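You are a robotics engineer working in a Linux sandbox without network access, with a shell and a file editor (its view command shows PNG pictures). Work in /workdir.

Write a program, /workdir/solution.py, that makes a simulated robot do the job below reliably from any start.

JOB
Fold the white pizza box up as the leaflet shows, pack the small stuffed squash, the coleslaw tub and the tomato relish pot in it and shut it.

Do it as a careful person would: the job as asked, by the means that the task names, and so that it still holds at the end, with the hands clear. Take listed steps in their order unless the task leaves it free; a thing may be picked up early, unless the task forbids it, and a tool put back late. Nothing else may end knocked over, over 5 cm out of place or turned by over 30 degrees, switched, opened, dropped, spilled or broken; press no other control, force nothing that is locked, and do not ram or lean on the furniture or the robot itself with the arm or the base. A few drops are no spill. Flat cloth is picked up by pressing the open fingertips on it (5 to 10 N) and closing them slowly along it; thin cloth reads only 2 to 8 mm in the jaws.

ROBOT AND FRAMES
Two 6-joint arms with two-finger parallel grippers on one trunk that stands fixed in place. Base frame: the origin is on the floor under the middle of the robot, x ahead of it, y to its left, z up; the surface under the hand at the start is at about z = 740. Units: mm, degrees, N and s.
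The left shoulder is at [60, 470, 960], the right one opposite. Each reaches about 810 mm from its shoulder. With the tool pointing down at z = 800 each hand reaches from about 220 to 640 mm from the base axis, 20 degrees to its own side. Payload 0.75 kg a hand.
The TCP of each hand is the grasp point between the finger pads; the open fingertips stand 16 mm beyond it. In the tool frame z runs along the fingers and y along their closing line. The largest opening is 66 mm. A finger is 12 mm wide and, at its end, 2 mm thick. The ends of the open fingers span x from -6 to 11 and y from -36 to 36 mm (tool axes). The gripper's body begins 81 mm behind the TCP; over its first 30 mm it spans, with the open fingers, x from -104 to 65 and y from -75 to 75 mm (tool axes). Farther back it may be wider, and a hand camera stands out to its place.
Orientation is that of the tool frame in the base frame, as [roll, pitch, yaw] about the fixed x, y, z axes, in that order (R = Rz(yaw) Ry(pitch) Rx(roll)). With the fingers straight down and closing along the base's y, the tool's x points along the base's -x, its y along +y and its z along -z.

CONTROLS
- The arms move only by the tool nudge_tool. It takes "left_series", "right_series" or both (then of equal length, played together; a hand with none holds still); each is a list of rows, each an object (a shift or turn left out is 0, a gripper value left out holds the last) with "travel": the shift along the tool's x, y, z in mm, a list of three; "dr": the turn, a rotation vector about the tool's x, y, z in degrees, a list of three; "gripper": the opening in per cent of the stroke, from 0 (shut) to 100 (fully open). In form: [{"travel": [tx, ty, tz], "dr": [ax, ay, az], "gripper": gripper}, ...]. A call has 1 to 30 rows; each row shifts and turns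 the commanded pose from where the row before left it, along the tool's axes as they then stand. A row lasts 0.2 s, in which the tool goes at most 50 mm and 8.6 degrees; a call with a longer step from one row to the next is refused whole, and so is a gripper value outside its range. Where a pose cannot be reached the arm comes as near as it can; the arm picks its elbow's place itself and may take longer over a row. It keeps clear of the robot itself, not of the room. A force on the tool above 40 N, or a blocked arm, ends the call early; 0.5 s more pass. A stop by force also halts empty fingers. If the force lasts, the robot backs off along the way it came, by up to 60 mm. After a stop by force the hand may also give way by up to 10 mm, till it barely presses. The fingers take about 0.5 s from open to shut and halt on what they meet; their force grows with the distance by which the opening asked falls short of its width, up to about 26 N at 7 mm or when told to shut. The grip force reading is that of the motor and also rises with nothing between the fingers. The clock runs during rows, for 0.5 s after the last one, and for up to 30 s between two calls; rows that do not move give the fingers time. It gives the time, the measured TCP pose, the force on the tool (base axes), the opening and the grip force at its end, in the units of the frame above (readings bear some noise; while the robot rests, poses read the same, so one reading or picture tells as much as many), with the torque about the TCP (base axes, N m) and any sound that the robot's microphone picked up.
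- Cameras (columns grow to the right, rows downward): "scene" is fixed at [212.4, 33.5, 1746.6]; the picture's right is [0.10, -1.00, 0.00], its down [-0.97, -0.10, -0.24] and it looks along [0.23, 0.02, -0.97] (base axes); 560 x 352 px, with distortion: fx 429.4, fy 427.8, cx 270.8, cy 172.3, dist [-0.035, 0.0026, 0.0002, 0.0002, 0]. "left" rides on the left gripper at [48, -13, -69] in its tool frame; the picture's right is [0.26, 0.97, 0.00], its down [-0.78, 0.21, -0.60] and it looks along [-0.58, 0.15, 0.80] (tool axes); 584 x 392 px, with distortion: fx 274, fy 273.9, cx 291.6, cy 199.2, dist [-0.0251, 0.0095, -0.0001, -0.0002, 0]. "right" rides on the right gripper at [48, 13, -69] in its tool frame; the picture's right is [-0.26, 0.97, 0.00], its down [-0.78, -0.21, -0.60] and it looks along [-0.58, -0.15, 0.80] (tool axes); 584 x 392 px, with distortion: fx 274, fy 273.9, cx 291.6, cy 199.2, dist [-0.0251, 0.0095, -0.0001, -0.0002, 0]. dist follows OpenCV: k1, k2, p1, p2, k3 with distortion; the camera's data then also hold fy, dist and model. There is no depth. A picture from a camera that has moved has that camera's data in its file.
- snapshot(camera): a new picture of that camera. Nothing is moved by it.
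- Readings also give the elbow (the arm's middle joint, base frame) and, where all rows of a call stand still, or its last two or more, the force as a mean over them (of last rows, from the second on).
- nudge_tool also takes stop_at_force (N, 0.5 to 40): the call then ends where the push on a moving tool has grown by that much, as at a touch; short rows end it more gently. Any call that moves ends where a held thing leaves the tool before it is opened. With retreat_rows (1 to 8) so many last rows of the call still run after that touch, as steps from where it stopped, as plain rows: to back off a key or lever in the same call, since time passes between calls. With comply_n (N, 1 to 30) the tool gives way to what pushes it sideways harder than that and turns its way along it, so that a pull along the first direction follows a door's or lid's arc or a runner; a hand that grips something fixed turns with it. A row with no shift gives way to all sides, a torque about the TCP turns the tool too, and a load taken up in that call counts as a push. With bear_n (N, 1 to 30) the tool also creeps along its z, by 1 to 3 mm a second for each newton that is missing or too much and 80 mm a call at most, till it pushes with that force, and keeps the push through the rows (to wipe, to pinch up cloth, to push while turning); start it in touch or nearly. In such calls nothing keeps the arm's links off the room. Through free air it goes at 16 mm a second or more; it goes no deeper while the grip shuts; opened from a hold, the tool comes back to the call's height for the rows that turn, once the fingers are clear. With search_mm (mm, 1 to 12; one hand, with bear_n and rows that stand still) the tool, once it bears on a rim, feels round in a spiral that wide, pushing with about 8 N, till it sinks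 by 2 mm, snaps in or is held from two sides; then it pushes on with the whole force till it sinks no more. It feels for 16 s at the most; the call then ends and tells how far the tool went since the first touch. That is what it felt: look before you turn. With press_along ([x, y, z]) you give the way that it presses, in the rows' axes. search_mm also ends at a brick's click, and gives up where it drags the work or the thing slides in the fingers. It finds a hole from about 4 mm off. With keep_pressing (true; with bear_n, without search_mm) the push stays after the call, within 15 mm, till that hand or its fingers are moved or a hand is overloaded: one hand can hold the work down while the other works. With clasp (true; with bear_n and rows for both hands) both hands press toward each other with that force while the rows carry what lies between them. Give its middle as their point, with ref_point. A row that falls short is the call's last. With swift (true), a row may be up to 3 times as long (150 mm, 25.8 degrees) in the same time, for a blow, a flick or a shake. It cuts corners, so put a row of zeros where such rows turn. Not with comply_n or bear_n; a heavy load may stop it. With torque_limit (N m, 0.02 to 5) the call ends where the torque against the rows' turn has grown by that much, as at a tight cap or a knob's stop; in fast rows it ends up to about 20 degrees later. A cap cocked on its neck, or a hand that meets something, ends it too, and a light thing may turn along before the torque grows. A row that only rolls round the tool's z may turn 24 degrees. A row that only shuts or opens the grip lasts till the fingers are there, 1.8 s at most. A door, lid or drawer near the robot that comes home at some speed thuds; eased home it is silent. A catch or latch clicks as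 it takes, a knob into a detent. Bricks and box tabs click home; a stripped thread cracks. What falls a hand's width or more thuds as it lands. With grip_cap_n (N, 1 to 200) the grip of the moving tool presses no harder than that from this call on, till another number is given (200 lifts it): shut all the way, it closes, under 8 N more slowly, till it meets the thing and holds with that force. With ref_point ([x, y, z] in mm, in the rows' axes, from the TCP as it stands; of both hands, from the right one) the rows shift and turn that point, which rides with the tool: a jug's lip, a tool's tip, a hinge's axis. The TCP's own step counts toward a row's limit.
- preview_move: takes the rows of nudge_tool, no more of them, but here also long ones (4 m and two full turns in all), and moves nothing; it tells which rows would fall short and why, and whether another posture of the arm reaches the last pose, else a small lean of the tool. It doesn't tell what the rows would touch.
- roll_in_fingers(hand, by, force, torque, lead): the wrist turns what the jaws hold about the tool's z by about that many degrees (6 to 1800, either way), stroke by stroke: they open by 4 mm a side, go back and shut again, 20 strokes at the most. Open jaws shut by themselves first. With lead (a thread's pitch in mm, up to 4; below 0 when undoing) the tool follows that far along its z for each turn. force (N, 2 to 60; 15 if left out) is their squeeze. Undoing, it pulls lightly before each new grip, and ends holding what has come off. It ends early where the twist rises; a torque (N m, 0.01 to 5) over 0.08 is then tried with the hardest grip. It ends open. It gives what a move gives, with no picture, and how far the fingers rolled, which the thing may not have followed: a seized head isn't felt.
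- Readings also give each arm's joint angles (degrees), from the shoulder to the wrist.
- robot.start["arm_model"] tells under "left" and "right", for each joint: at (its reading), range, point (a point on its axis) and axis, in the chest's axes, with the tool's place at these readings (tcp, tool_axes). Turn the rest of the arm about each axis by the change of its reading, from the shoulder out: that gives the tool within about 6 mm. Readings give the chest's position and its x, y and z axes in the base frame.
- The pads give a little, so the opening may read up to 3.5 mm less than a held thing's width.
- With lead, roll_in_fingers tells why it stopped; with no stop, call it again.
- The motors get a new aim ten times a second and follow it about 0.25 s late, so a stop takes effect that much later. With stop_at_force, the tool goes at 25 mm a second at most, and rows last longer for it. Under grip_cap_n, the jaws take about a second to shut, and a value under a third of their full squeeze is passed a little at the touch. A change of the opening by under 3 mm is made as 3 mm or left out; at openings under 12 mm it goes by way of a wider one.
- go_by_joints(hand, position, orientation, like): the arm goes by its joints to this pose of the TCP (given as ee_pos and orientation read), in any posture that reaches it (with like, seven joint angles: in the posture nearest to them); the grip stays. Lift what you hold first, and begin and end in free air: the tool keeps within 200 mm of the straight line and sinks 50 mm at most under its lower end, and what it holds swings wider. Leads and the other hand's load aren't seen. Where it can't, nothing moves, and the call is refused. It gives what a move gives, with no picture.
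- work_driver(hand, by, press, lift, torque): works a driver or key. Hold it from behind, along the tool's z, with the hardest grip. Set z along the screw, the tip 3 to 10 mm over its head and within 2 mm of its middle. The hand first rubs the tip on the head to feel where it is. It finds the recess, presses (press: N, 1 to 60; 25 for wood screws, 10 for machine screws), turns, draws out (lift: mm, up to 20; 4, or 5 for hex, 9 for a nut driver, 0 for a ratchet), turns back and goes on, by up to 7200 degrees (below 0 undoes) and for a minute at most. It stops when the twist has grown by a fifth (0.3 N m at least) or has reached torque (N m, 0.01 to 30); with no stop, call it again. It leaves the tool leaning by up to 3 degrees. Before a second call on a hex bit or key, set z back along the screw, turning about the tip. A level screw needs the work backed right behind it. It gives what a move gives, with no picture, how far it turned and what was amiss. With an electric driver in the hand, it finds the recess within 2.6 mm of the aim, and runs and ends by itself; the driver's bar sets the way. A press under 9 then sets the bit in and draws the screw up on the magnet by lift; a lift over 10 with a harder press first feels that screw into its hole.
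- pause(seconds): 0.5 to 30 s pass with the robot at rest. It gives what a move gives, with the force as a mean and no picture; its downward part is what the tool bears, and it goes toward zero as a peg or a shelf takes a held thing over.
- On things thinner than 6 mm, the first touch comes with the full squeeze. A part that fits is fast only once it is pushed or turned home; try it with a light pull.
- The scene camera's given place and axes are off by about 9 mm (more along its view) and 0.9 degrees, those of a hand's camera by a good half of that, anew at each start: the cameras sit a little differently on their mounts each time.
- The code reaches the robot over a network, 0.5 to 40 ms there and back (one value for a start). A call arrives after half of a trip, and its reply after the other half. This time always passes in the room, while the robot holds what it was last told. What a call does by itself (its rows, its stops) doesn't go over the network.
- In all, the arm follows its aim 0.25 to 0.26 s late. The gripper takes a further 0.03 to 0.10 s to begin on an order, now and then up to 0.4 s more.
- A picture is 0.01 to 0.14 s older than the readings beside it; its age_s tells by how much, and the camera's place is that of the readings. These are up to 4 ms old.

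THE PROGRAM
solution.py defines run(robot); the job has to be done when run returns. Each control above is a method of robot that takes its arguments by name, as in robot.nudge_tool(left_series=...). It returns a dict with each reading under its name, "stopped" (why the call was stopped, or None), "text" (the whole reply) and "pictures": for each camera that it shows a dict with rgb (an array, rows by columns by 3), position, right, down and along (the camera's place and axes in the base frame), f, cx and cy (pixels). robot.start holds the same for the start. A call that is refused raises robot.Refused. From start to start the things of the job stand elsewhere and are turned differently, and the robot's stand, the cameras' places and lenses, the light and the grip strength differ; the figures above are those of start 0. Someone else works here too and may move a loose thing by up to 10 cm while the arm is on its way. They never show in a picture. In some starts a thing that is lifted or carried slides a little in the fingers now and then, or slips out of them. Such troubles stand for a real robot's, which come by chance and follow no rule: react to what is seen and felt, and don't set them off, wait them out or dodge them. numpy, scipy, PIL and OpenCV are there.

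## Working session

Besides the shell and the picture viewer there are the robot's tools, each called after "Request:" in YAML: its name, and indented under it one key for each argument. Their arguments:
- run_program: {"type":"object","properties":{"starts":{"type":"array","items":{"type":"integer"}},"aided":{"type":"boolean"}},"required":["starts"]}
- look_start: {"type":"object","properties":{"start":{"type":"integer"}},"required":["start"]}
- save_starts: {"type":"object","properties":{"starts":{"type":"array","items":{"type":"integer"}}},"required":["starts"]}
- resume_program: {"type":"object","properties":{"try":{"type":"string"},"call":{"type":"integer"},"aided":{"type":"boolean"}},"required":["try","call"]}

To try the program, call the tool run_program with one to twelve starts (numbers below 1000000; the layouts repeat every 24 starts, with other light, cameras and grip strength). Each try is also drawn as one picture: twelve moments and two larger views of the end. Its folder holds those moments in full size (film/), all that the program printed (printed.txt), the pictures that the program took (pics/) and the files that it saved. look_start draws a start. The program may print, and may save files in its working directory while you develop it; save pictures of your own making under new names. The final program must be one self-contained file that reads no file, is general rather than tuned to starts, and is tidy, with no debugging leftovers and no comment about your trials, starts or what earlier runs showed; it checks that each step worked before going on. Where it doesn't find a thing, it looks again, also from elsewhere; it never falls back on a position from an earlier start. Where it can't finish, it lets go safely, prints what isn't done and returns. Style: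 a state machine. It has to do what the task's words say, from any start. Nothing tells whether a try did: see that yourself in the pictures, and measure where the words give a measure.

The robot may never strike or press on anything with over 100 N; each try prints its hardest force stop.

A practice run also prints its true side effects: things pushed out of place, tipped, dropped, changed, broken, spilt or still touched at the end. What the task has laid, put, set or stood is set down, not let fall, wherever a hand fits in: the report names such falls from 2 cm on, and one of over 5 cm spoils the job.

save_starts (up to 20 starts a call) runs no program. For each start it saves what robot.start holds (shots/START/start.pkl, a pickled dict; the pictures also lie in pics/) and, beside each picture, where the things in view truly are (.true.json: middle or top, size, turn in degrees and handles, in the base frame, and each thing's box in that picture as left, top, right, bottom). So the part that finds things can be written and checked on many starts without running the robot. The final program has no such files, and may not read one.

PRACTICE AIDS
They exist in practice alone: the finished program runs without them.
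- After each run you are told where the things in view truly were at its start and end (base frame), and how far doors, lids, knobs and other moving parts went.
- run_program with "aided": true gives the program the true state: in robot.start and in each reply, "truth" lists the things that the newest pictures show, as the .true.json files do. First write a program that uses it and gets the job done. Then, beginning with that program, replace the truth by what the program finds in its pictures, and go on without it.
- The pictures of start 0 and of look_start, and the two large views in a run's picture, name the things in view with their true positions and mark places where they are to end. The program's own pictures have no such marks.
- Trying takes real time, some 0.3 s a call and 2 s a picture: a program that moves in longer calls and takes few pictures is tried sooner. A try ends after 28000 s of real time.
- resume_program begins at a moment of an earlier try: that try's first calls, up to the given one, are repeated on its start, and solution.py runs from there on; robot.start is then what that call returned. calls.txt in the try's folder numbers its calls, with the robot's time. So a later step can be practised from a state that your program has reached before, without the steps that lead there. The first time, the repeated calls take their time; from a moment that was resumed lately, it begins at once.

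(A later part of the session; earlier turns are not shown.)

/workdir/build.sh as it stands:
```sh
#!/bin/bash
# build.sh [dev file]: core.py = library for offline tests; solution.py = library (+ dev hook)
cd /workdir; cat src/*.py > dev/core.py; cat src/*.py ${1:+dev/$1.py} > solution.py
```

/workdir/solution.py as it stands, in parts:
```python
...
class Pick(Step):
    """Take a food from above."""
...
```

```bash
cd /workdir; sed -n 588,622p runs/120_start149/out.txt | cut -c1-240; sed -n 538,548p runs/120_start149/calls.txt | cut -c1-300; grep -l "did not stay" runs/1[01][0-9]_*/out.txt runs/120_*/out.txt; ls runs | grep -c "^1[0-2][0-9]_"
```

```text
== pack call 534 t 867 cpu 48 angles ns=89 fs=89 nfe=89 ffe=89 nbe=96 fbe=96 fw=88 wt=82 iw=96 bw=50 l=31 nw=38 fwg=39 fl=102
 STEP Pack {'pick': Grip(side=-1, heading=np.float64(339.0), tilt=21, roll=0), 'place': Grip(side=-1, heading=-90, tilt=21, roll=0)} margin 38 at [333.3 -127.0] 1 cpu 0.0
   535 travel:454<aim l e [-0.7 -0.9 3.3] tip [90.8 246.5 88.2] F [1.2 -3.0 0.4] op 66.0/0 box 331,-122 1
  SPOT 112 left squash 0.91 [456.3 109.1 752.0] 167 level 750.0 err [0.3 -4.9] 1
   537 home_in:432<take l e [-0.4 -0.1 4.0] tip [118.8 231.3 62.9] F [-2.5 3.2 1.1] op 66.0/0 box 331,-122 1
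   538 home_in:436<take l e [1.6 0.4 0.6] tip [120.7 231.9 59.5] F [-2.7 3.7 -0.2] op 66.0/0 box 331,-122 1
   539 home_in:436<take l e [-0.4 0.8 -2.8] tip [118.7 232.2 56.0] F [4.0 -4.1 -2.2] op 66.0/0 box 331,-122 1
   540 take:2323<carry_out l e [-2.8 -1.2 0.1] tip [128.7 227.1 25.4] F [-2.3 3.5 1.5] op 66.0/0 box 331,-122 1
   541 take:2324<carry_out l e [1.6 -1.7 0.9] tip [133.3 226.5 26.2] F [-0.7 0.1 0.3] op 55.7/5 squash 458,113,769 t1 B[131.1 232.7] box 331,-122 1
   542 carry:2330<carry_out l e [-1.8 1.4 -2.8] tip [60.8 132.6 77.2] F [-1.8 4.5 -0.7] op 55.7/5 squash 387,16,819 t1 B[58.4 137.0] box 331,-122 1
  LOOK 113 scene 62 0.76 blur 2.5 moved [0.8 -0.4] -0.0 err [3.0 -5.5] -0.3 rise 2.9 [-0.2 -0.2] nw 42(42)~2.8 fwg 40(42)~2.9 0.4s
  STOP stopped in row 13 (left hand): the held thing left the tool; the commanded pose is now the measured one
   544 carry:2330<carry_out l e [0.0 0.0 0.0] tip [-39.7 -12.6 68.5] F [-2.8 5.4 -0.7] op 27.3/0 squash 290,-116,761 t0 B[-40.9 6.7] box 331,-122 1
PRINT pack: the squash did not stay in the fingers
   545 let_go:471<run l e [0.1 0.5 -6.0] tip [-39.9 -1.5 160.6] F [-0.1 -0.7 -1.4] op 66.0/0 box 331,-122 1
== pack call 545 t 886 cpu 49 angles ns=89 fs=89 nfe=89 ffe=89 nbe=96 fbe=96 fw=88 wt=82 iw=96 bw=50 l=31 nw=38 fwg=39 fl=102
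   546 park:460<overview l e [-4.3 -1.8 -6.2] tip [6.2 659.7 243.8] F [3.1 0.8 1.1] op 66.0/0 box 331,-122 1
  SPOT 114 scene squash 0.97 [290.5 -118.0 750.0] 96 level 742.8 err [0.5 -2.0] -0
 STEP Pack {'pick': Grip(side=1, heading=np.float64(96.5), tilt=0, roll=9), 'place': Grip(side=1, heading=90, tilt=0, roll=9)} margin 45 at [333.3 -127.0] 1 cpu 0.0
   548 travel:454<aim r e [-0.8 2.1 -4.3] tip [-28.6 -24.9 88.4] F [0.4 0.5 0.9] op 66.0/0 box 331,-122 1
  SPOT 115 right squash 1.25 [293.8 -119.6 748.2] 96 level 742.8 err [3.8 -3.6] -2
   550 home_in:432<take r e [1.4 -0.3 -1.6] tip [-32.1 -0.1 52.4] F [-3.2 -2.2 1.7] op 66.0/0 box 331,-122 1
   551 home_in:436<take r e [1.1 -0.5 -2.7] tip [-32.4 -0.3 51.3] F [2.4 3.0 -1.8] op 66.0/0 box 331,-122 1
   552 home_in:436<take r e [-1.1 0.9 0.7] tip [-34.7 1.3 54.6] F [2.7 4.0 -1.4] op 66.0/0 box 331,-122 1
   553 take:2323<carry_out r e [0.3 -0.7 2.3] tip [-38.9 -0.8 20.7] F [1.0 0.7 1.6] op 66.0/0 box 331,-122 1
   554 take:2324<carry_out r e [-1.0 -0.5 -0.6] tip [-40.1 -0.7 17.8] F [-1.2 -1.2 2.3] op 54.9/7 box 331,-122 1
   555 carry:2330<carry_out r e [-0.0 -1.1 -2.3] tip [-41.2 -7.2 78.1] F [3.3 4.2 -4.1] op 54.8/7 squash 288,-122,822 t0 B[-43.0 0.8] box 331,-122 1
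  LOOK 116 scene 45 0.74 blur 2.6 moved [1.4 -0.6] -0.2 err [3.6 -5.7] -0.5 rise 3.4 [-0.1 -0.2] nw 42(42)~2.9 fwg 40(42)~2.9 2.4s
   557 carry:2330<carry_out r e [-0.9 -0.3 1.9] tip [-45.0 -15.2 34.3] F [0.1 0.7 0.0] op 54.8/7 squash 285,-130,778 t0 B[-46.1 -7.2] box 331,-122 1
   558 carry:2330<set_down r e [-0.9 -1.5 -0.1] tip [-45.1 -16.4 19.3] F [-1.1 0.1 -0.4] op 54.8/7 squash 285,-132,763 t0 B[-46.2 -9.2] box 331,-122 1
   559 set_down:2337<carry_out r e [-0.9 -1.4 -0.2] tip [-45.1 -16.3 19.2] F [-0.8 -0.6 1.2] op 65.8/0 box 331,-122 1
   560 carry_out:2414<pack r e [0.7 2.8 0.6] tip [-38.8 -12.1 110.6] F [0.3 0.8 -2.1] op 65.8/0 box 331,-122 1
== pack call 560 t 912 cpu 52 angles ns=89 fs=89 nfe=89 ffe=89 nbe=96 fbe=96 fw=88 wt=82 iw=96 bw=50 l=31 nw=38 fwg=39 fl=102
   561 park:460<overview r e [-2.5 2.0 3.0] tip [-10.6 -415.7 253.0] F [4.2 -0.9 0.9] op 65.8/0 box 331,-122 1
== tuck_lid call 562 t 916 cpu 52 angles ns=89 fs=89 nfe=89 ffe=89 nbe=96 fbe=96 fw=88 wt=82 iw=96 bw=50 l=31 nw=38 fwg=39 fl=102
538 872.2 s nudge_tool
539 872.9 s nudge_tool
540 874.0 s nudge_tool
541 876.3 s nudge_tool
542 878.6 s nudge_tool
543 878.6 s snapshot
544 883.3 s nudge_tool
545 886.0 s nudge_tool
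546 891.1 s nudge_tool
547 891.1 s snapshot
548 896.1 s nudge_tool
runs/108_start99/out.txt
runs/112_start124/out.txt
runs/113_start134/out.txt
runs/120_start149/out.txt
98
```

```bash
cd /workdir; for f in $(grep -l "did not stay" runs/*/out.txt); do echo "== $f"; grep -B4 "did not stay" $f | grep -v "^   *SEE\|SPOT" | cut -c1-200; done | tail -120
```

```text
== runs/108_start99/out.txt
   575 take:2246<carry_out l e [-1.1 1.5 0.0] tip [149.9 253.5 25.3] F [-3.4 1.2 0.8] op 66.0/0 box 366,-20 -5
   576 take:2247<carry_out l e [1.0 -0.2 -0.3] tip [152.1 251.7 25.0] F [-3.3 1.4 0.2] op 54.3/6 box 366,-20 -5
  STOP stopped in row 7 (left hand): the held thing left the tool; the commanded pose is now the measured one
   577 carry:2253<carry_out l e [0.0 0.0 0.0] tip [116.8 207.0 77.2] F [0.9 -0.7 -0.8] op 26.2/0 squash 537,260,773 t63 B[145.9 293.8] box 366,-20 -5
PRINT pack: the squash did not stay in the fingers
== runs/112_start124/out.txt
   577 take:2283<carry_out l e [-1.3 -0.2 0.2] tip [289.6 133.4 25.4] F [-1.1 3.8 1.0] op 66.0/0 box 355,-41 40
   578 take:2284<carry_out l e [0.6 -1.5 0.9] tip [291.5 132.0 26.2] F [-0.7 3.3 0.6] op 55.5/5 box 355,-41 40
  STOP stopped in row 7 (left hand): the held thing left the tool; the commanded pose is now the measured one
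   579 carry:2290<carry_out l e [0.0 0.0 0.0] tip [233.0 107.4 80.4] F [0.1 -1.6 -2.4] op 34.4/0 squash 482,278,773 t63 B[302.3 162.7] box 355,-41 40
PRINT pack: the squash did not stay in the fingers
== runs/113_start134/out.txt
   564 take:2290<carry_out l e [1.1 1.3 -0.8] tip [49.6 180.2 24.5] F [-1.5 4.3 1.0] op 65.5/0 box 334,-78 8
   565 take:2291<carry_out l e [1.6 -0.3 -0.9] tip [50.0 178.5 24.4] F [-2.2 2.9 1.2] op 55.0/4 box 334,-78 8
  STOP stopped in row 6 (left hand): the held thing left the tool; the commanded pose is now the measured one
   566 carry:2297<carry_out l e [0.0 0.0 0.0] tip [33.8 152.1 78.4] F [-0.3 -0.1 -0.6] op 32.0/0 squash 348,123,768 t0 B[41.8 197.1] box 334,-78 8
PRINT pack: the squash did not stay in the fingers
== runs/120_start149/out.txt
   542 carry:2330<carry_out l e [-1.8 1.4 -2.8] tip [60.8 132.6 77.2] F [-1.8 4.5 -0.7] op 55.7/5 squash 387,16,819 t1 B[58.4 137.0] box 331,-122 1
  LOOK 113 scene 62 0.76 blur 2.5 moved [0.8 -0.4] -0.0 err [3.0 -5.5] -0.3 rise 2.9 [-0.2 -0.2] nw 42(42)~2.8 fwg 40(42)~2.9 0.4s
  STOP stopped in row 13 (left hand): the held thing left the tool; the commanded pose is now the measured one
   544 carry:2330<carry_out l e [0.0 0.0 0.0] tip [-39.7 -12.6 68.5] F [-2.8 5.4 -0.7] op 27.3/0 squash 290,-116,761 t0 B[-40.9 6.7] box 331,-122 1
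PRINT pack: the squash did not stay in the fingers
```

```bash
cd /workdir; grep -H "stay in\|left the tool\|slipp" runs/*/printed.txt | cut -c1-160; echo; grep -H "left the tool" runs/*/out.txt | cut -c1-130; echo; grep -h "take:.*op [0-9.]*/[1-9]" runs/1[0-2][0-9]_*/out.txt | grep -o " [lr] e .*op [0-9.]*/[0-9]*" | awk '{h=$1; for(i=1;i<=NF;i++) if($i=="op"){split($(i+1),a,"/"); w=(a[1]<48)?"pot":"big"; print h,w,a[2]}}' | sort | uniq -c
```

```text
runs/100_start50/printed.txt:pack: the squash did not stay in the fingers
runs/100_start50/printed.txt:pack: the squash did not stay in the fingers

runs/039_start12/out.txt:STOP stopped in row 1 (right hand): the held thing left the tool; the commanded pose is now the measured 
runs/039_start12/out.txt:back 53 r e [0.0 0.0 0.0] tips [497.3 -198.6 744.8] [535.4 -197.5 778.9] F [-1.7 0.3 4.5] op 51.1 0.1 ls=
runs/039_start12/out.txt:STOP stopped in row 2 (right hand): the held thing left the tool; the commanded pose is now the measured 
runs/039_start12/out.txt:close r e [0.0 0.0 0.0] tips [477.2 -202.9 745.1] [509.8 -202.5 773.6] F [-1.2 0.7 2.9] op 43.3 0.4 ls=62
runs/040_start12/out.txt:STOP stopped in row 9 (right hand): the held thing left the tool; the commanded pose is now the measured 
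runs/040_start12/out.txt:stroke r e [0.0 0.0 0.0] tips [518.2 -204.6 745.2] [549.7 -203.9 778.7] F [-2.5 -0.4 5.8] op 46.0 0.1 ls=
runs/045_start12/out.txt:STOP stopped in row 5 (right hand): the held thing left the tool; the commanded pose is now the measured 
runs/045_start12/out.txt:up r e [0.0 0.0 0.0] tips [373.7 -146.9 766.5] [376.7 -179.0 745.3] F [-0.4 -1.4 3.5] op 38.6 5.0 fw=58 r
runs/048_start12/out.txt:STOP stopped in row 1 (right hand): the held thing left the tool; the commanded pose is now the measured 
runs/048_start12/out.txt:close r e [0.0 0.0 0.0] tips [310.2 -216.4 766.3] [332.4 -216.2 741.3] F [-0.4 -0.9 7.6] op 33.5 0.1 box 
runs/086_start7/out.txt:  STOP stopped in row 3 (right hand): the held thing left the tool; the commanded pose is now the measured
runs/087_start14/out.txt:  STOP stopped in row 5 (right hand): the held thing left the tool; the commanded pose is now the measure
runs/087_start14/out.txt:  STOP stopped in row 3 (right hand): the held thing left the tool; the commanded pose is now the measure
runs/087_start9/out.txt:  STOP stopped in row 4 (right hand): the held thing left the tool; the commanded pose is now the measured
runs/089_start0/out.txt:  STOP stopped in row 3 (right hand): the held thing left the tool; the commanded pose is now the measured
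runs/089_start0/out.txt:  STOP stopped in row 3 (right hand): the held thing left the tool; the commanded pose is now the measured
runs/089_start12/out.txt:  STOP stopped in row 3 (right hand): the held thing left the tool; the commanded pose is now the measure
runs/089_start12/out.txt:  STOP stopped in row 3 (right hand): the held thing left the tool; the commanded pose is now the measure
runs/089_start12/out.txt:  STOP stopped in row 2 (right hand): the held thing left the tool; the commanded pose is now the measure
runs/089_start18/out.txt:  STOP stopped in row 3 (right hand): the held thing left the tool; the commanded pose is now the measure
runs/089_start18/out.txt:  STOP stopped in row 4 (right hand): the held thing left the tool; the commanded pose is now the measure
runs/089_start18/out.txt:  STOP stopped in row 2 (right hand): the held thing left the tool; the commanded pose is now the measure
runs/089_start9/out.txt:  STOP stopped in row 4 (right hand): the held thing left the tool; the commanded pose is now the measured
runs/089_start9/out.txt:  STOP stopped in row 3 (right hand): the held thing left the tool; the commanded pose is now the measured
runs/089_start9/out.txt:  STOP stopped in row 2 (right hand): the held thing left the tool; the commanded pose is now the measured
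runs/089_start9/out.txt:  STOP stopped in row 1 (right hand): the held thing left the tool; the commanded pose is now the measured
runs/090_start0/out.txt:  STOP stopped in row 5 (right hand): the held thing left the tool; the commanded pose is now the measured
runs/090_start0/out.txt:  STOP stopped in row 2 (right hand): the held thing left the tool; the commanded pose is now the measured
runs/090_start0/out.txt:  STOP stopped in row 3 (right hand): the held thing left the tool; the commanded pose is now the measured
runs/090_start1/out.txt:  STOP stopped in row 2 (right hand): the held thing left the tool; the commanded pose is now the measured
runs/090_start1/out.txt:  STOP stopped in row 2 (right hand): the held thing left the tool; the commanded pose is now the measured
runs/090_start1/out.txt:  STOP stopped in row 3 (right hand): the held thing left the tool; the commanded pose is now the measured
runs/090_start12/out.txt:  STOP stopped in row 2 (right hand): the held thing left the tool; the commanded pose is now the measure
runs/090_start14/out.txt:  STOP stopped in row 4 (right hand): the held thing left the tool; the commanded pose is now the measure
runs/090_start14/out.txt:  STOP stopped in row 2 (right hand): the held thing left the tool; the commanded pose is now the measure
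runs/090_start14/out.txt:  STOP stopped in row 3 (right hand): the held thing left the tool; the commanded pose is now the measure
runs/090_start22/out.txt:  STOP stopped in row 4 (right hand): the held thing left the tool; the commanded pose is now the measure
runs/090_start7/out.txt:  STOP stopped in row 2 (right hand): the held thing left the tool; the commanded pose is now the measured
runs/091_start9/out.txt:  STOP stopped in row 2 (right hand): the held thing left the tool; the commanded pose is now the measured
runs/091_start9/out.txt:  STOP stopped in row 1 (right hand): the held thing left the tool; the commanded pose is now the measured
runs/092_start1/out.txt:  STOP stopped in row 2 (right hand): the held thing left the tool; the commanded pose is now the measured
runs/092_start1/out.txt:  STOP stopped in row 2 (right hand): the held thing left the tool; the commanded pose is now the measured
runs/092_start11/out.txt:  STOP stopped in row 4 (right hand): the held thing left the tool; the commanded pose is now the measure
runs/092_start11/out.txt:  STOP stopped in row 5 (right hand): the held thing left the tool; the commanded pose is now the measure
runs/092_start11/out.txt:  STOP stopped in row 3 (right hand): the held thing left the tool; the commanded pose is now the measure
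runs/092_start11/out.txt:  STOP stopped in row 2 (right hand): the held thing left the tool; the commanded pose is now the measure
runs/092_start16/out.txt:  STOP stopped in row 2 (right hand): the held thing left the tool; the commanded pose is now the measure
runs/092_start16/out.txt:  STOP stopped in row 1 (right hand): the held thing left the tool; the commanded pose is now the measure
runs/092_start16/out.txt:  STOP stopped in row 2 (right hand): the held thing left the tool; the commanded pose is now the measure
runs/092_start16/out.txt:  STOP stopped in row 4 (right hand): the held thing left the tool; the commanded pose is now the measure
runs/092_start16/out.txt:  STOP stopped in row 10 (right hand): the held thing left the tool; the commanded pose is now the measur
runs/092_start16/out.txt:  STOP stopped in row 2 (right hand): the held thing left the tool; the commanded pose is now the measure
runs/092_start16/out.txt:  STOP stopped in row 2 (right hand): the held thing left the tool; the commanded pose is now the measure
runs/092_start16/out.txt:  STOP stopped in row 2 (right hand): the held thing left the tool; the commanded pose is now the measure
runs/092_start16/out.txt:  STOP stopped in row 2 (right hand): the held thing left the tool; the commanded pose is now the measure
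runs/092_start16/out.txt:  STOP stopped in row 2 (right hand): the held thing left the tool; the commanded pose is now the measure
runs/092_start16/out.txt:  STOP stopped in row 2 (right hand): the held thing left the tool; the commanded pose is now the measure
runs/092_start16/out.txt:  STOP stopped in row 1 (right hand): the held thing left the tool; the commanded pose is now the measure
runs/092_start16/out.txt:  STOP stopped in row 2 (right hand): the held thing left the tool; the commanded pose is now the measure
runs/092_start16/out.txt:  STOP stopped in row 4 (right hand): the held thing left the tool; the commanded pose is now the measure
runs/092_start16/out.txt:  STOP stopped in row 2 (right hand): the held thing left the tool; the commanded pose is now the measure
runs/092_start18/out.txt:  STOP stopped in row 2 (right hand): the held thing left the tool; the commanded pose is now the measure
runs/092_start26/out.txt:  STOP stopped in row 2 (right hand): the held thing left the tool; the commanded pose is now the measure
runs/092_start26/out.txt:  STOP stopped in row 2 (right hand): the held thing left the tool; the commanded pose is now the measure
runs/092_start27/out.txt:  STOP stopped in row 2 (right hand): the held thing left the tool; the commanded pose is now the measure
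runs/092_start27/out.txt:  STOP stopped in row 2 (right hand): the held thing left the tool; the commanded pose is now the measure
runs/092_start27/out.txt:  STOP stopped in row 2 (right hand): the held thing left the tool; the commanded pose is now the measure
runs/092_start28/out.txt:  STOP stopped in row 2 (right hand): the held thing left the tool; the commanded pose is now the measure
runs/092_start28/out.txt:  STOP stopped in row 5 (right hand): the held thing left the tool; the commanded pose is now the measure
runs/092_start28/out.txt:  STOP stopped in row 2 (right hand): the held thing left the tool; the commanded pose is now the measure
runs/092_start28/out.txt:  STOP stopped in row 3 (right hand): the held thing left the tool; the commanded pose is now the measure
runs/092_start29/out.txt:  STOP stopped in row 2 (right hand): the held thing left the tool; the commanded pose is now the measure
runs/092_start29/out.txt:  STOP stopped in row 2 (right hand): the held thing left the tool; the commanded pose is now the measure
runs/092_start31/out.txt:  STOP stopped in row 2 (right hand): the held thing left the tool; the commanded pose is now the measure
runs/092_start31/out.txt:  STOP stopped in row 2 (right hand): the held thing left the tool; the commanded pose is now the measure
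runs/092_start31/out.txt:  STOP stopped in row 2 (right hand): the held thing left the tool; the commanded pose is now the measure
runs/092_start37/out.txt:  STOP stopped in row 3 (right hand): the held thing left the tool; the commanded pose is now the measure
runs/092_start37/out.txt:  STOP stopped in row 2 (right hand): the held thing left the tool; the commanded pose is now the measure
runs/092_start37/out.txt:  STOP stopped in row 2 (right hand): the held thing left the tool; the commanded pose is now the measure
runs/092_start8/out.txt:  STOP stopped in row 4 (right hand): the held thing left the tool; the commanded pose is now the measured
runs/092_start8/out.txt:  STOP stopped in row 2 (right hand): the held thing left the tool; the commanded pose is now the measured
runs/092_start8/out.txt:  STOP stopped in row 4 (right hand): the held thing left the tool; the commanded pose is now the measured
runs/092_start8/out.txt:  STOP stopped in row 4 (right hand): the held thing left the tool; the commanded pose is now the measured
runs/092_start8/out.txt:  STOP stopped in row 4 (right hand): the held thing left the tool; the commanded pose is now the measured
runs/092_start8/out.txt:  STOP stopped in row 4 (right hand): the held thing left the tool; the commanded pose is now the measured
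runs/092_start8/out.txt:  STOP stopped in row 2 (right hand): the held thing left the tool; the commanded pose is now the measured
runs/092_start9/out.txt:  STOP stopped in row 2 (right hand): the held thing left the tool; the commanded pose is now the measured
runs/092_start9/out.txt:  STOP stopped in row 2 (right hand): the held thing left the tool; the commanded pose is now the measured
runs/093_start0/out.txt:  STOP stopped in row 3 (right hand): the held thing left the tool; the commanded pose is now the measured
runs/093_start10/out.txt:  STOP stopped in row 3 (right hand): the held thing left the tool; the commanded pose is now the measure
runs/093_start10/out.txt:  STOP stopped in row 1 (right hand): the held thing left the tool; the commanded pose is now the measure
runs/093_start10/out.txt:  STOP stopped in row 1 (right hand): the held thing left the tool; the commanded pose is now the measure
runs/093_start15/out.txt:  STOP stopped in row 2 (right hand): the held thing left the tool; the commanded pose is now the measure
runs/093_start15/out.txt:  STOP stopped in row 2 (right hand): the held thing left the tool; the commanded pose is now the measure
runs/093_start16/out.txt:  STOP stopped in row 2 (right hand): the held thing left the tool; the commanded pose is now the measure
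runs/093_start16/out.txt:  STOP stopped in row 1 (right hand): the held thing left the tool; the commanded pose is now the measure
runs/093_start16/out.txt:  STOP stopped in row 5 (right hand): the held thing left the tool; the commanded pose is now the measure
runs/093_start17/out.txt:  STOP stopped in row 2 (right hand): the held thing left the tool; the commanded pose is now the measure
runs/093_start17/out.txt:  STOP stopped in row 3 (right hand): the held thing left the tool; the commanded pose is now the measure
runs/093_start26/out.txt:  STOP stopped in row 2 (right hand): the held thing left the tool; the commanded pose is now the measure
runs/093_start26/out.txt:  STOP stopped in row 3 (right hand): the held thing left the tool; the commanded pose is now the measure
runs/093_start27/out.txt:  STOP stopped in row 2 (right hand): the held thing left the tool; the commanded pose is now the measure
runs/093_start31/out.txt:  STOP stopped in row 3 (right hand): the held thing left the tool; the commanded pose is now the measure
runs/093_start31/out.txt:  STOP stopped in row 2 (right hand): the held thing left the tool; the commanded pose is now the measure
runs/093_start31/out.txt:  STOP stopped in row 3 (right hand): the held thing left the tool; the commanded pose is now the measure
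runs/093_start37/out.txt:  STOP stopped in row 1 (right hand): the held thing left the tool; the commanded pose is now the measure
runs/093_start37/out.txt:  STOP stopped in row 2 (right hand): the held thing left the tool; the commanded pose is now the measure
runs/093_start37/out.txt:  STOP stopped in row 2 (right hand): the held thing left the tool; the commanded pose is now the measure
runs/093_start6/out.txt:  STOP stopped in row 4 (right hand): the held thing left the tool; the commanded pose is now the measured
runs/093_start6/out.txt:  STOP stopped in row 4 (right hand): the held thing left the tool; the commanded pose is now the measured
runs/093_start8/out.txt:  STOP stopped in row 4 (right hand): the held thing left the tool; the commanded pose is now the measured
runs/093_start8/out.txt:  STOP stopped in row 2 (right hand): the held thing left the tool; the commanded pose is now the measured
runs/093_start8/out.txt:  STOP stopped in row 2 (right hand): the held thing left the tool; the commanded pose is now the measured
runs/093_start9/out.txt:  STOP stopped in row 2 (right hand): the held thing left the tool; the commanded pose is now the measured
< truncated lines 118-153 >
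...asured
runs/101_start5/out.txt:  STOP stopped in row 2 (right hand): the held thing left the tool; the commanded pose is now the measured
runs/101_start50/out.txt:  STOP stopped in row 2 (right hand): the held thing left the tool; the commanded pose is now the measure
runs/101_start8/out.txt:  STOP stopped in row 1 (right hand): the held thing left the tool; the commanded pose is now the measured
runs/101_start8/out.txt:  STOP stopped in row 3 (right hand): the held thing left the tool; the commanded pose is now the measured
runs/102_start4/out.txt:  STOP stopped in row 3 (right hand): the held thing left the tool; the commanded pose is now the measured
runs/102_start4/out.txt:  STOP stopped in row 3 (right hand): the held thing left the tool; the commanded pose is now the measured
runs/105_start75/out.txt:  STOP stopped in row 3 (right hand): the held thing left the tool; the commanded pose is now the measure
runs/105_start75/out.txt:  STOP stopped in row 4 (right hand): the held thing left the tool; the commanded pose is now the measure
runs/105_start75/out.txt:  STOP stopped in row 3 (right hand): the held thing left the tool; the commanded pose is now the measure
runs/105_start75/out.txt:  STOP stopped in row 4 (right hand): the held thing left the tool; the commanded pose is now the measure
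runs/105_start76/out.txt:  STOP stopped in row 2 (right hand): the held thing left the tool; the commanded pose is now the measure
runs/105_start79/out.txt:  STOP stopped in row 3 (right hand): the held thing left the tool; the commanded pose is now the measure
runs/105_start79/out.txt:  STOP stopped in row 3 (right hand): the held thing left the tool; the commanded pose is now the measure
runs/105_start79/out.txt:  STOP stopped in row 2 (right hand): the held thing left the tool; the commanded pose is now the measure
runs/105_start80/out.txt:  STOP stopped in row 2 (right hand): the held thing left the tool; the commanded pose is now the measure
runs/105_start81/out.txt:  STOP stopped in row 3 (right hand): the held thing left the tool; the commanded pose is now the measure
runs/105_start84/out.txt:  STOP stopped in row 3 (right hand): the held thing left the tool; the commanded pose is now the measure
runs/105_start84/out.txt:  STOP stopped in row 2 (right hand): the held thing left the tool; the commanded pose is now the measure
runs/105_start85/out.txt:  STOP stopped in row 2 (right hand): the held thing left the tool; the commanded pose is now the measure
runs/105_start90/out.txt:  STOP stopped in row 4 (right hand): the held thing left the tool; the commanded pose is now the measure
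runs/105_start90/out.txt:  STOP stopped in row 3 (right hand): the held thing left the tool; the commanded pose is now the measure
runs/105_start90/out.txt:  STOP stopped in row 3 (right hand): the held thing left the tool; the commanded pose is now the measure
runs/105_start90/out.txt:  STOP stopped in row 3 (right hand): the held thing left the tool; the commanded pose is now the measure
runs/105_start92/out.txt:  STOP stopped in row 2 (right hand): the held thing left the tool; the commanded pose is now the measure
runs/105_start95/out.txt:  STOP stopped in row 1 (right hand): the held thing left the tool; the commanded pose is now the measure
runs/107_start94/out.txt:  STOP stopped in row 3 (right hand): the held thing left the tool; the commanded pose is now the measure
runs/107_start94/out.txt:  STOP stopped in row 3 (right hand): the held thing left the tool; the commanded pose is now the measure
runs/108_start100/out.txt:  STOP stopped in row 2 (right hand): the held thing left the tool; the commanded pose is now the measur
runs/108_start102/out.txt:  STOP stopped in row 3 (right hand): the held thing left the tool; the commanded pose is now the measur
runs/108_start102/out.txt:  STOP stopped in row 3 (right hand): the held thing left the tool; the commanded pose is now the measur
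runs/108_start104/out.txt:  STOP stopped in row 2 (right hand): the held thing left the tool; the commanded pose is now the measur
runs/108_start105/out.txt:  STOP stopped in row 3 (right hand): the held thing left the tool; the commanded pose is now the measur
runs/108_start105/out.txt:  STOP stopped in row 3 (right hand): the held thing left the tool; the commanded pose is now the measur
runs/108_start109/out.txt:  STOP stopped in row 2 (right hand): the held thing left the tool; the commanded pose is now the measur
runs/108_start111/out.txt:  STOP stopped in row 4 (right hand): the held thing left the tool; the commanded pose is now the measur
runs/108_start116/out.txt:  STOP stopped in row 2 (right hand): the held thing left the tool; the commanded pose is now the measur
runs/108_start118/out.txt:  STOP stopped in row 2 (right hand): the held thing left the tool; the commanded pose is now the measur
runs/108_start119/out.txt:  STOP stopped in row 3 (right hand): the held thing left the tool; the commanded pose is now the measur
runs/108_start119/out.txt:  STOP stopped in row 4 (right hand): the held thing left the tool; the commanded pose is now the measur
runs/108_start119/out.txt:  STOP stopped in row 1 (right hand): the held thing left the tool; the commanded pose is now the measur
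runs/108_start119/out.txt:  STOP stopped in row 1 (right hand): the held thing left the tool; the commanded pose is now the measur
runs/108_start99/out.txt:  STOP stopped in row 1 (right hand): the held thing left the tool; the commanded pose is now the measure
runs/108_start99/out.txt:  STOP stopped in row 1 (right hand): the held thing left the tool; the commanded pose is now the measure
runs/108_start99/out.txt:  STOP stopped in row 2 (right hand): the held thing left the tool; the commanded pose is now the measure
runs/108_start99/out.txt:  STOP stopped in row 7 (left hand): the held thing left the tool; the commanded pose is now the measured
runs/112_start120/out.txt:  STOP stopped in row 2 (right hand): the held thing left the tool; the commanded pose is now the measur
runs/112_start121/out.txt:  STOP stopped in row 2 (right hand): the held thing left the tool; the commanded pose is now the measur
runs/112_start122/out.txt:  STOP stopped in row 2 (right hand): the held thing left the tool; the commanded pose is now the measur
runs/112_start123/out.txt:  STOP stopped in row 2 (right hand): the held thing left the tool; the commanded pose is now the measur
runs/112_start123/out.txt:  STOP stopped in row 2 (right hand): the held thing left the tool; the commanded pose is now the measur
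runs/112_start124/out.txt:  STOP stopped in row 4 (right hand): the held thing left the tool; the commanded pose is now the measur
runs/112_start124/out.txt:  STOP stopped in row 3 (right hand): the held thing left the tool; the commanded pose is now the measur
runs/112_start124/out.txt:  STOP stopped in row 3 (right hand): the held thing left the tool; the commanded pose is now the measur
runs/112_start124/out.txt:  STOP stopped in row 7 (left hand): the held thing left the tool; the commanded pose is now the measure
runs/112_start125/out.txt:  STOP stopped in row 2 (right hand): the held thing left the tool; the commanded pose is now the measur
runs/112_start125/out.txt:  STOP stopped in row 3 (right hand): the held thing left the tool; the commanded pose is now the measur
runs/112_start126/out.txt:  STOP stopped in row 2 (right hand): the held thing left the tool; the commanded pose is now the measur
runs/112_start127/out.txt:  STOP stopped in row 2 (right hand): the held thing left the tool; the commanded pose is now the measur
runs/112_start128/out.txt:  STOP stopped in row 1 (right hand): the held thing left the tool; the commanded pose is now the measur
runs/112_start128/out.txt:  STOP stopped in row 2 (right hand): the held thing left the tool; the commanded pose is now the measur
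runs/112_start128/out.txt:  STOP stopped in row 2 (right hand): the held thing left the tool; the commanded pose is now the measur
runs/112_start129/out.txt:  STOP stopped in row 3 (right hand): the held thing left the tool; the commanded pose is now the measur
runs/112_start130/out.txt:  STOP stopped in row 2 (right hand): the held thing left the tool; the commanded pose is now the measur
runs/113_start127/out.txt:  STOP stopped in row 3 (right hand): the held thing left the tool; the commanded pose is now the measur
runs/113_start132/out.txt:  STOP stopped in row 3 (right hand): the held thing left the tool; the commanded pose is now the measur
runs/113_start133/out.txt:  STOP stopped in row 3 (right hand): the held thing left the tool; the commanded pose is now the measur
runs/113_start134/out.txt:  STOP stopped in row 6 (left hand): the held thing left the tool; the commanded pose is now the measure
runs/113_start137/out.txt:  STOP stopped in row 2 (right hand): the held thing left the tool; the commanded pose is now the measur
runs/113_start137/out.txt:  STOP stopped in row 3 (right hand): the held thing left the tool; the commanded pose is now the measur
runs/113_start137/out.txt:  STOP stopped in row 3 (right hand): the held thing left the tool; the commanded pose is now the measur
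runs/113_start137/out.txt:  STOP stopped in row 5 (right hand): the held thing left the tool; the commanded pose is now the measur
runs/113_start138/out.txt:  STOP stopped in row 2 (right hand): the held thing left the tool; the commanded pose is now the measur
runs/113_start138/out.txt:  STOP stopped in row 3 (right hand): the held thing left the tool; the commanded pose is now the measur
runs/113_start139/out.txt:  STOP stopped in row 4 (right hand): the held thing left the tool; the commanded pose is now the measur
runs/113_start139/out.txt:  STOP stopped in row 1 (right hand): the held thing left the tool; the commanded pose is now the measur
runs/113_start139/out.txt:  STOP stopped in row 2 (right hand): the held thing left the tool; the commanded pose is now the measur
runs/113_start139/out.txt:  STOP stopped in row 2 (right hand): the held thing left the tool; the commanded pose is now the measur
runs/113_start139/out.txt:  STOP stopped in row 2 (right hand): the held thing left the tool; the commanded pose is now the measur
runs/113_start139/out.txt:  STOP stopped in row 4 (right hand): the held thing left the tool; the commanded pose is now the measur
runs/113_start139/out.txt:  STOP stopped in row 3 (right hand): the held thing left the tool; the commanded pose is now the measur
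runs/113_start141/out.txt:  STOP stopped in row 4 (right hand): the held thing left the tool; the commanded pose is now the measur
runs/113_start141/out.txt:  STOP stopped in row 2 (right hand): the held thing left the tool; the commanded pose is now the measur
runs/113_start142/out.txt:  STOP stopped in row 2 (right hand): the held thing left the tool; the commanded pose is now the measur
runs/113_start142/out.txt:  STOP stopped in row 3 (right hand): the held thing left the tool; the commanded pose is now the measur
runs/113_start142/out.txt:  STOP stopped in row 3 (right hand): the held thing left the tool; the commanded pose is now the measur
runs/114_start139/out.txt:  STOP stopped in row 2 (right hand): the held thing left the tool; the commanded pose is now the measur
runs/115_start139/out.txt:  STOP stopped in row 4 (right hand): the held thing left the tool; the commanded pose is now the measur
runs/115_start139/out.txt:  STOP stopped in row 2 (right hand): the held thing left the tool; the commanded pose is now the measur
runs/117_start142/out.txt:  STOP stopped in row 4 (right hand): the held thing left the tool; the commanded pose is now the measur
runs/117_start142/out.txt:  STOP stopped in row 3 (right hand): the held thing left the tool; the commanded pose is now the measur
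runs/119_start142/out.txt:  STOP stopped in row 1 (right hand): the held thing left the tool; the commanded pose is now the measur
runs/120_start143/out.txt:  STOP stopped in row 2 (right hand): the held thing left the tool; the commanded pose is now the measur
runs/120_start144/out.txt:  STOP stopped in row 4 (right hand): the held thing left the tool; the commanded pose is now the measur
runs/120_start145/out.txt:  STOP stopped in row 2 (right hand): the held thing left the tool; the commanded pose is now the measur
runs/120_start145/out.txt:  STOP stopped in row 3 (right hand): the held thing left the tool; the commanded pose is now the measur
runs/120_start145/out.txt:  STOP stopped in row 2 (right hand): the held thing left the tool; the commanded pose is now the measur
runs/120_start146/out.txt:  STOP stopped in row 4 (right hand): the held thing left the tool; the commanded pose is now the measur
runs/120_start146/out.txt:  STOP stopped in row 2 (right hand): the held thing left the tool; the commanded pose is now the measur
runs/120_start147/out.txt:  STOP stopped in row 2 (right hand): the held thing left the tool; the commanded pose is now the measur
runs/120_start148/out.txt:  STOP stopped in row 4 (right hand): the held thing left the tool; the commanded pose is now the measur
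runs/120_start148/out.txt:  STOP stopped in row 2 (right hand): the held thing left the tool; the commanded pose is now the measur
runs/120_start148/out.txt:  STOP stopped in row 2 (right hand): the held thing left the tool; the commanded pose is now the measur
runs/120_start149/out.txt:  STOP stopped in row 3 (right hand): the held thing left the tool; the commanded pose is now the measur
runs/120_start149/out.txt:  STOP stopped in row 13 (left hand): the held thing left the tool; the commanded pose is now the measur
runs/120_start150/out.txt:  STOP stopped in row 2 (right hand): the held thing left the tool; the commanded pose is now the measur
runs/120_start151/out.txt:  STOP stopped in row 4 (right hand): the held thing left the tool; the commanded pose is now the measur
runs/120_start151/out.txt:  STOP stopped in row 2 (right hand): the held thing left the tool; the commanded pose is now the measur
runs/120_start152/out.txt:  STOP stopped in row 2 (right hand): the held thing left the tool; the commanded pose is now the measur
runs/120_start153/out.txt:  STOP stopped in row 1 (right hand): the held thing left the tool; the commanded pose is now the measur
runs/120_start154/out.txt:  STOP stopped in row 3 (right hand): the held thing left the tool; the commanded pose is now the measur
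runs/120_start154/out.txt:  STOP stopped in row 3 (right hand): the held thing left the tool; the commanded pose is now the measur

      1 l big 3
     21 l big 4
     28 l big 5
     36 l big 6
     30 l big 7
     18 l big 8
      4 l big 9
      1 l pot 4
      9 l pot 5
     21 l pot 6
      8 l pot 7
     10 l pot 8
      2 l pot 9
      1 r big 4
      5 r big 5
      5 r big 6
      4 r big 7
      2 r big 8
      5 r pot 5
      9 r pot 6
      3 r pot 7
      4 r pot 8
      3 r pot 9
```

```bash
cd /workdir; for r in 108_start99 112_start124 113_start134 120_start149; do echo == $r; grep -n "take:.*op [0-9.]*/[1-9]\|carry:" runs/$r/out.txt | grep -v "<g\|<slide" | cut -c1-200; done
```

```text
== 108_start99
607:   550 take:2247<carry_out l e [0.3 1.2 -1.5] tip [-41.5 257.9 16.8] F [-0.9 -1.3 4.5] op 38.0/4 box 366,-20 -5
608:   551 carry:2253<carry_out l e [-0.3 -1.2 -1.0] tip [-7.0 135.7 72.1] F [-2.8 2.2 -0.4] op 37.7/5 pot 367,117,820 t0 B[-10.9 136.6] box 366,-20 -5
610:   553 carry:2253<carry_out l e [-2.1 1.7 -3.2] tip [42.7 -41.3 21.8] F [0.7 -1.1 1.6] op 37.7/5 pot 402,-62,770 t0 B[39.5 -38.7] box 366,-20 -5
611:   554 carry:2253<set_down l e [-1.7 1.3 -2.3] tip [43.1 -41.6 9.7] F [-4.6 4.8 3.4] op 37.7/5 pot 402,-63,758 t0 B[39.6 -39.7] box 366,-20 -5
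622:   563 take:2247<carry_out l e [2.1 -0.4 -0.5] tip [36.2 255.3 25.5] F [-1.5 0.7 2.4] op 52.0/8 box 366,-20 -5
623:   564 carry:2253<carry_out l e [-2.0 0.4 -2.8] tip [35.6 163.1 78.1] F [-3.2 1.5 -1.0] op 51.8/8 tub 412,143,821 t1 B[31.6 166.4] box 366,-20 -5
625:   566 carry:2253<carry_out l e [0.1 1.2 -3.3] tip [42.6 24.9 29.5] F [1.1 -0.0 0.7] op 51.8/8 tub 408,5,773 t0 B[39.7 28.6] box 366,-20 -5
626:   567 carry:2253<set_down l e [-0.4 0.3 -1.2] tip [42.1 23.9 18.7] F [-0.4 -0.4 3.5] op 52.0/9 tub 408,4,762 t0 B[39.7 27.6] box 366,-20 -5
637:   576 take:2247<carry_out l e [1.0 -0.2 -0.3] tip [152.1 251.7 25.0] F [-3.3 1.4 0.2] op 54.3/6 box 366,-20 -5
639:   577 carry:2253<carry_out l e [0.0 0.0 0.0] tip [116.8 207.0 77.2] F [0.9 -0.7 -0.8] op 26.2/0 squash 537,260,773 t63 B[145.9 293.8] box 366,-20 -5
750:   661 take:2247<carry_out l e [-3.4 -0.8 -3.8] tip [142.7 288.6 21.9] F [-6.1 1.7 1.5] op 47.6/8 squash 536,259,773 t61 B[145.0 292.8] box 366,-20 -5
751:   662 carry:2253<carry_out l e [0.1 0.1 -2.4] tip [68.6 172.3 78.0] F [-4.0 1.0 -1.9] op 47.6/8 squash 452,145,830 t61 B[71.3 171.9] box 366,-20 -5
753:   664 carry:2253<carry_out l e [0.5 1.6 -5.5] tip [-45.0 -2.4 26.9] F [0.2 -1.3 0.2] op 47.6/8 bw=46 squash 319,-23,780 t62 B[-46.6 -7.1] box 366,-20 -5
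754:   665 carry:2253<set_down l e [0.0 0.2 -1.1] tip [-45.5 -3.9 18.3] F [0.1 -0.3 -0.4] op 47.6/8 squash 318,-24,772 t62 B[-47.5 -8.2] box 366,-20 -5
== 112_start124
602:   546 take:2284<carry_out r e [2.8 1.1 1.2] tip [-139.2 237.9 20.8] F [-1.5 -3.1 1.1] op 38.1/7 pot 311,184,765 t0 B[-140.2 226.9] box 414,-62 -9
603:   547 carry:2290<carry_out r e [-2.8 -1.7 -5.0] tip [-66.8 123.7 69.3] F [1.7 5.8 -3.0] op 38.1/7 pot 358,66,814 t1 B[-75.3 117.7] box 414,-62 -9
605:   549 carry:2290<carry_out r e [0.6 -0.6 2.8] tip [45.9 -45.1 29.3] F [-2.6 -6.0 1.8] op 38.1/7 pot 446,-107,772 t0 B[38.6 -39.4] box 414,-62 -9
606:   550 carry:2290<set_down r e [0.7 1.0 2.7] tip [46.0 -43.4 16.1] F [-3.2 -5.7 1.2] op 38.1/6 pot 446,-105,759 t0 B[38.3 -37.5] box 414,-62 -9
626:   567 take:2284<carry_out l e [1.1 -1.5 -0.6] tip [180.4 176.5 25.8] F [1.0 -0.6 3.5] op 52.4/4 box 355,-41 40
627:   568 carry:2290<carry_out l e [0.6 0.2 -0.5] tip [126.0 118.1 80.7] F [-0.2 4.2 -0.7] op 52.4/5 tub 377,131,824 t0 B[127.4 117.6] box 355,-41 40
629:   570 carry:2290<carry_out l e [0.1 0.6 -2.3] tip [44.1 27.2 30.9] F [-1.3 -0.3 0.6] op 52.4/4 tub 372,8,774 t0 B[44.5 26.6] box 355,-41 40
630:   571 carry:2290<set_down l e [0.5 2.4 -1.6] tip [44.5 29.1 18.6] F [-0.1 5.2 3.3] op 52.4/4 tub 372,10,762 t0 B[45.8 28.1] box 355,-41 40
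639:   578 take:2284<carry_out l e [0.6 -1.5 0.9] tip [291.5 132.0 26.2] F [-0.7 3.3 0.6] op 55.5/5 box 355,-41 40
641:   579 carry:2290<carry_out l e [0.0 0.0 0.0] tip [233.0 107.4 80.4] F [0.1 -1.6 -2.4] op 34.4/0 squash 482,278,773 t63 B[302.3 162.7] box 355,-41 40
663:   595 take:2284<carry_out l e [0.3 -1.5 0.1] tip [294.7 140.0 25.7] F [-0.8 4.0 1.8] op 55.8/4 box 355,-41 40
664:   596 carry:2290<carry_out l e [-1.4 0.9 -3.6] tip [158.0 81.1 76.8] F [1.3 4.1 -1.6] op 55.8/4 squash 424,123,819 t1 B[158.3 81.3] box 355,-41 40
666:   598 carry:2290<carry_out l e [-0.1 1.7 -2.1] tip [-44.3 -9.2 30.3] F [-0.1 -0.3 -0.2] op 55.8/3 squash 326,-74,772 t1 B[-43.4 -6.6] box 355,-41 40
667:   599 carry:2290<set_down l e [1.1 1.7 -0.1] tip [-43.1 -9.1 19.3] F [1.1 4.6 4.8] op 55.8/4 squash 327,-74,761 t0 B[-42.7 -7.3] box 355,-41 40
== 113_start134
595:   541 take:2291<carry_out l e [2.5 -0.3 0.0] tip [174.0 143.4 26.6] F [-1.2 2.0 1.9] op 51.9/8 box 334,-78 8
596:   542 carry:2297<carry_out l e [-1.7 -1.3 -3.8] tip [118.6 68.6 77.6] F [-2.1 4.2 -0.1] op 51.9/8 tub 437,11,820 t0 B[114.4 73.8] box 334,-78 8
598:   544 carry:2297<carry_out l e [-2.8 1.4 -4.8] tip [40.5 -39.2 28.5] F [1.1 -1.4 -0.4] op 51.9/8 tub 377,-106,771 t0 B[38.7 -33.7] box 334,-78 8
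599:   545 carry:2297<set_down l e [-1.5 1.6 -1.1] tip [41.9 -39.0 19.2] F [-2.0 4.6 4.4] op 51.9/8 tub 378,-106,762 t0 B[39.7 -33.9] box 334,-78 8
609:   553 take:2291<carry_out l e [0.5 -2.0 0.9] tip [243.8 119.7 19.0] F [-5.1 4.9 1.3] op 37.8/6 box 334,-78 8
610:   554 carry:2297<carry_out l e [-1.8 -1.2 -6.7] tip [160.9 84.9 66.2] F [5.7 -7.5 -0.7] op 37.8/5 pot 479,34,813 t0 B[159.2 90.7] box 334,-78 8
612:   556 carry:2297<carry_out l e [-1.7 1.4 -2.5] tip [40.2 34.0 22.4] F [1.0 -0.7 2.7] op 37.8/6 pot 367,-34,769 t2 B[38.8 39.0] box 334,-78 8
613:   557 carry:2297<set_down l e [-2.1 2.1 -0.3] tip [39.8 34.7 11.6] F [-1.3 3.1 4.0] op 37.8/5 pot 367,-34,759 t2 B[38.8 39.0] box 334,-78 8
623:   565 take:2291<carry_out l e [1.6 -0.3 -0.9] tip [50.0 178.5 24.4] F [-2.2 2.9 1.2] op 55.0/4 box 334,-78 8
625:   566 carry:2297<carry_out l e [0.0 0.0 0.0] tip [33.8 152.1 78.4] F [-0.3 -0.1 -0.6] op 32.0/0 squash 348,123,768 t0 B[41.8 197.1] box 334,-78 8
637:   576 take:2291<carry_out l e [-1.8 2.5 -1.6] tip [43.2 196.7 23.5] F [-0.5 -0.3 4.2] op 55.8/5 box 334,-78 8
638:   577 carry:2297<carry_out l e [-1.4 1.7 -2.2] tip [7.8 114.8 77.6] F [-1.5 3.5 -0.1] op 55.8/6 squash 326,37,823 t0 B[8.1 115.0] box 334,-78 8
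640:   579 carry:2297<carry_out l e [0.2 1.5 -2.0] tip [-43.8 -7.1 29.8] F [0.3 -1.0 0.6] op 55.8/5 squash 292,-90,776 t1 B[-43.3 -6.0] box 334,-78 8
641:   580 carry:2297<set_down l e [-0.1 0.9 -1.8] tip [-44.1 -7.7 17.1] F [0.1 0.7 -0.7] op 55.8/5 squash 291,-91,763 t1 B[-44.4 -6.9] box 334,-78 8
== 120_start149
566:   515 take:2324<carry_out r e [0.0 1.4 -0.8] tip [-53.0 284.7 17.8] F [-1.8 -4.9 0.6] op 37.3/8 box 331,-122 1
567:   516 carry:2330<carry_out r e [-2.2 0.5 -3.0] tip [-14.1 149.9 70.4] F [2.7 4.8 -2.6] op 37.3/9 pot 305,31,819 t0 B[-23.3 153.4] box 331,-122 1
569:   518 carry:2330<carry_out r e [-2.1 1.9 3.5] tip [43.1 -48.8 28.9] F [0.6 0.1 0.7] op 37.3/8 pot 371,-162,778 t1 B[39.3 -40.7] box 331,-122 1
570:   519 carry:2330<set_down r e [-1.3 -0.8 0.2] tip [43.9 -51.7 12.6] F [-0.7 -1.2 0.7] op 37.3/8 pot 372,-165,762 t0 B[40.2 -43.7] box 331,-122 1
581:   528 take:2324<carry_out l e [1.4 -2.0 -0.3] tip [24.1 256.4 26.3] F [-1.0 2.7 0.7] op 52.1/6 box 331,-122 1
582:   529 carry:2330<carry_out l e [-1.0 -0.1 -1.2] tip [31.0 160.4 80.2] F [-3.3 3.4 0.2] op 52.1/5 tub 350,48,823 t1 B[22.0 169.6] box 331,-122 1
584:   531 carry:2330<carry_out l e [-1.0 0.4 -2.6] tip [43.2 15.3 30.8] F [-0.2 1.9 1.3] op 52.1/5 tub 372,-93,772 t0 B[41.5 28.3] box 331,-122 1
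585:   532 carry:2330<set_down l e [-0.0 0.3 -0.2] tip [44.1 15.2 20.2] F [-3.7 4.7 3.2] op 52.1/4 tub 372,-94,762 t0 B[41.5 27.3] box 331,-122 1
596:   541 take:2324<carry_out l e [1.6 -1.7 0.9] tip [133.3 226.5 26.2] F [-0.7 0.1 0.3] op 55.7/5 squash 458,113,769 t1 B[131.1 232.7] box 331,-122 1
597:   542 carry:2330<carry_out l e [-1.8 1.4 -2.8] tip [60.8 132.6 77.2] F [-1.8 4.5 -0.7] op 55.7/5 squash 387,16,819 t1 B[58.4 137.0] box 331,-122 1
600:   544 carry:2330<carry_out l e [0.0 0.0 0.0] tip [-39.7 -12.6 68.5] F [-2.8 5.4 -0.7] op 27.3/0 squash 290,-116,761 t0 B[-40.9 6.7] box 331,-122 1
613:   554 take:2324<carry_out r e [-1.0 -0.5 -0.6] tip [-40.1 -0.7 17.8] F [-1.2 -1.2 2.3] op 54.9/7 box 331,-122 1
614:   555 carry:2330<carry_out r e [-0.0 -1.1 -2.3] tip [-41.2 -7.2 78.1] F [3.3 4.2 -4.1] op 54.8/7 squash 288,-122,822 t0 B[-43.0 0.8] box 331,-122 1
616:   557 carry:2330<carry_out r e [-0.9 -0.3 1.9] tip [-45.0 -15.2 34.3] F [0.1 0.7 0.0] op 54.8/7 squash 285,-130,778 t0 B[-46.1 -7.2] box 331,-122 1
617:   558 carry:2330<set_down r e [-0.9 -1.5 -0.1] tip [-45.1 -16.4 19.3] F [-1.1 0.1 -0.4] op 54.8/7 squash 285,-132,763 t0 B[-46.2 -9.2] box 331,-122 1
```

```bash
cd /workdir; cat res.py | head -60; cat dev/_f.py | head -5; cat dev/ed.py
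```

```text
# res.py RUN_startK:CALL ... [stop=state] [x=devfile]: solution.py that resumes the states saved at those calls
import sys,pickle,zlib,base64,subprocess,glob
opt=dict(a.split('=') for a in sys.argv[1:] if '=' in a); out=[]
for a in sys.argv[1:]:
    if '=' in a: continue
    r,c=a.split(':'); d='runs/'+r; S=[s for s in pickle.load(open(d+'/states.pkl','rb')) if s[0]==int(c)]
    if 'state' in opt: S[-1]=(S[-1][0],opt['state'],*S[-1][2:])
    out.append((S[-1],pickle.load(open(d+'/room.pkl','rb')))); print(d,S[-1][:2])
subprocess.run(['./build.sh','hook'])
open('solution.py','a').write('RESUME=%r\n'%base64.b64encode(zlib.compress(pickle.dumps(out)))+('D.stop=%r\n'%opt['stop'] if 'stop' in opt else '')+'D.more=%s\n'%opt.get('limit',120)+(open('dev/%s.py'%opt['x']).read() if 'x' in opt else ''))
from ed import sub
sub('g_fold','''self.way(y - 9, z, 0, self.STRIDE, 24, 9, True), self.way(y - 9, z, 8, self.STRIDE, 17, 6, True))''','''self.way(y - 9, z, 0, self.STRIDE, 23, 8, True), self.way(y - 8, z, 8, self.STRIDE, 17, 5, True))''')
def sub(f,a,b):
    f='/workdir/src/'+f+'.py' if '/' not in f else f
    s=open(f).read(); assert s.count(a)==1,(f,a,s.count(a)); open(f,'w').write(s.replace(a,b))
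```

```bash
cd /workdir; cat > dev/x_sq.py <<'E'
Pick.SQUEEZE = 12
E
python3 res.py 120_start149:534 stop=tuck_lid x=x_sq; tail -3 solution.py | cut -c1-100
```

```text
runs/120_start149 (534, 'pack')
D.stop='tuck_lid'
D.more=120
Pick.SQUEEZE = 12
```

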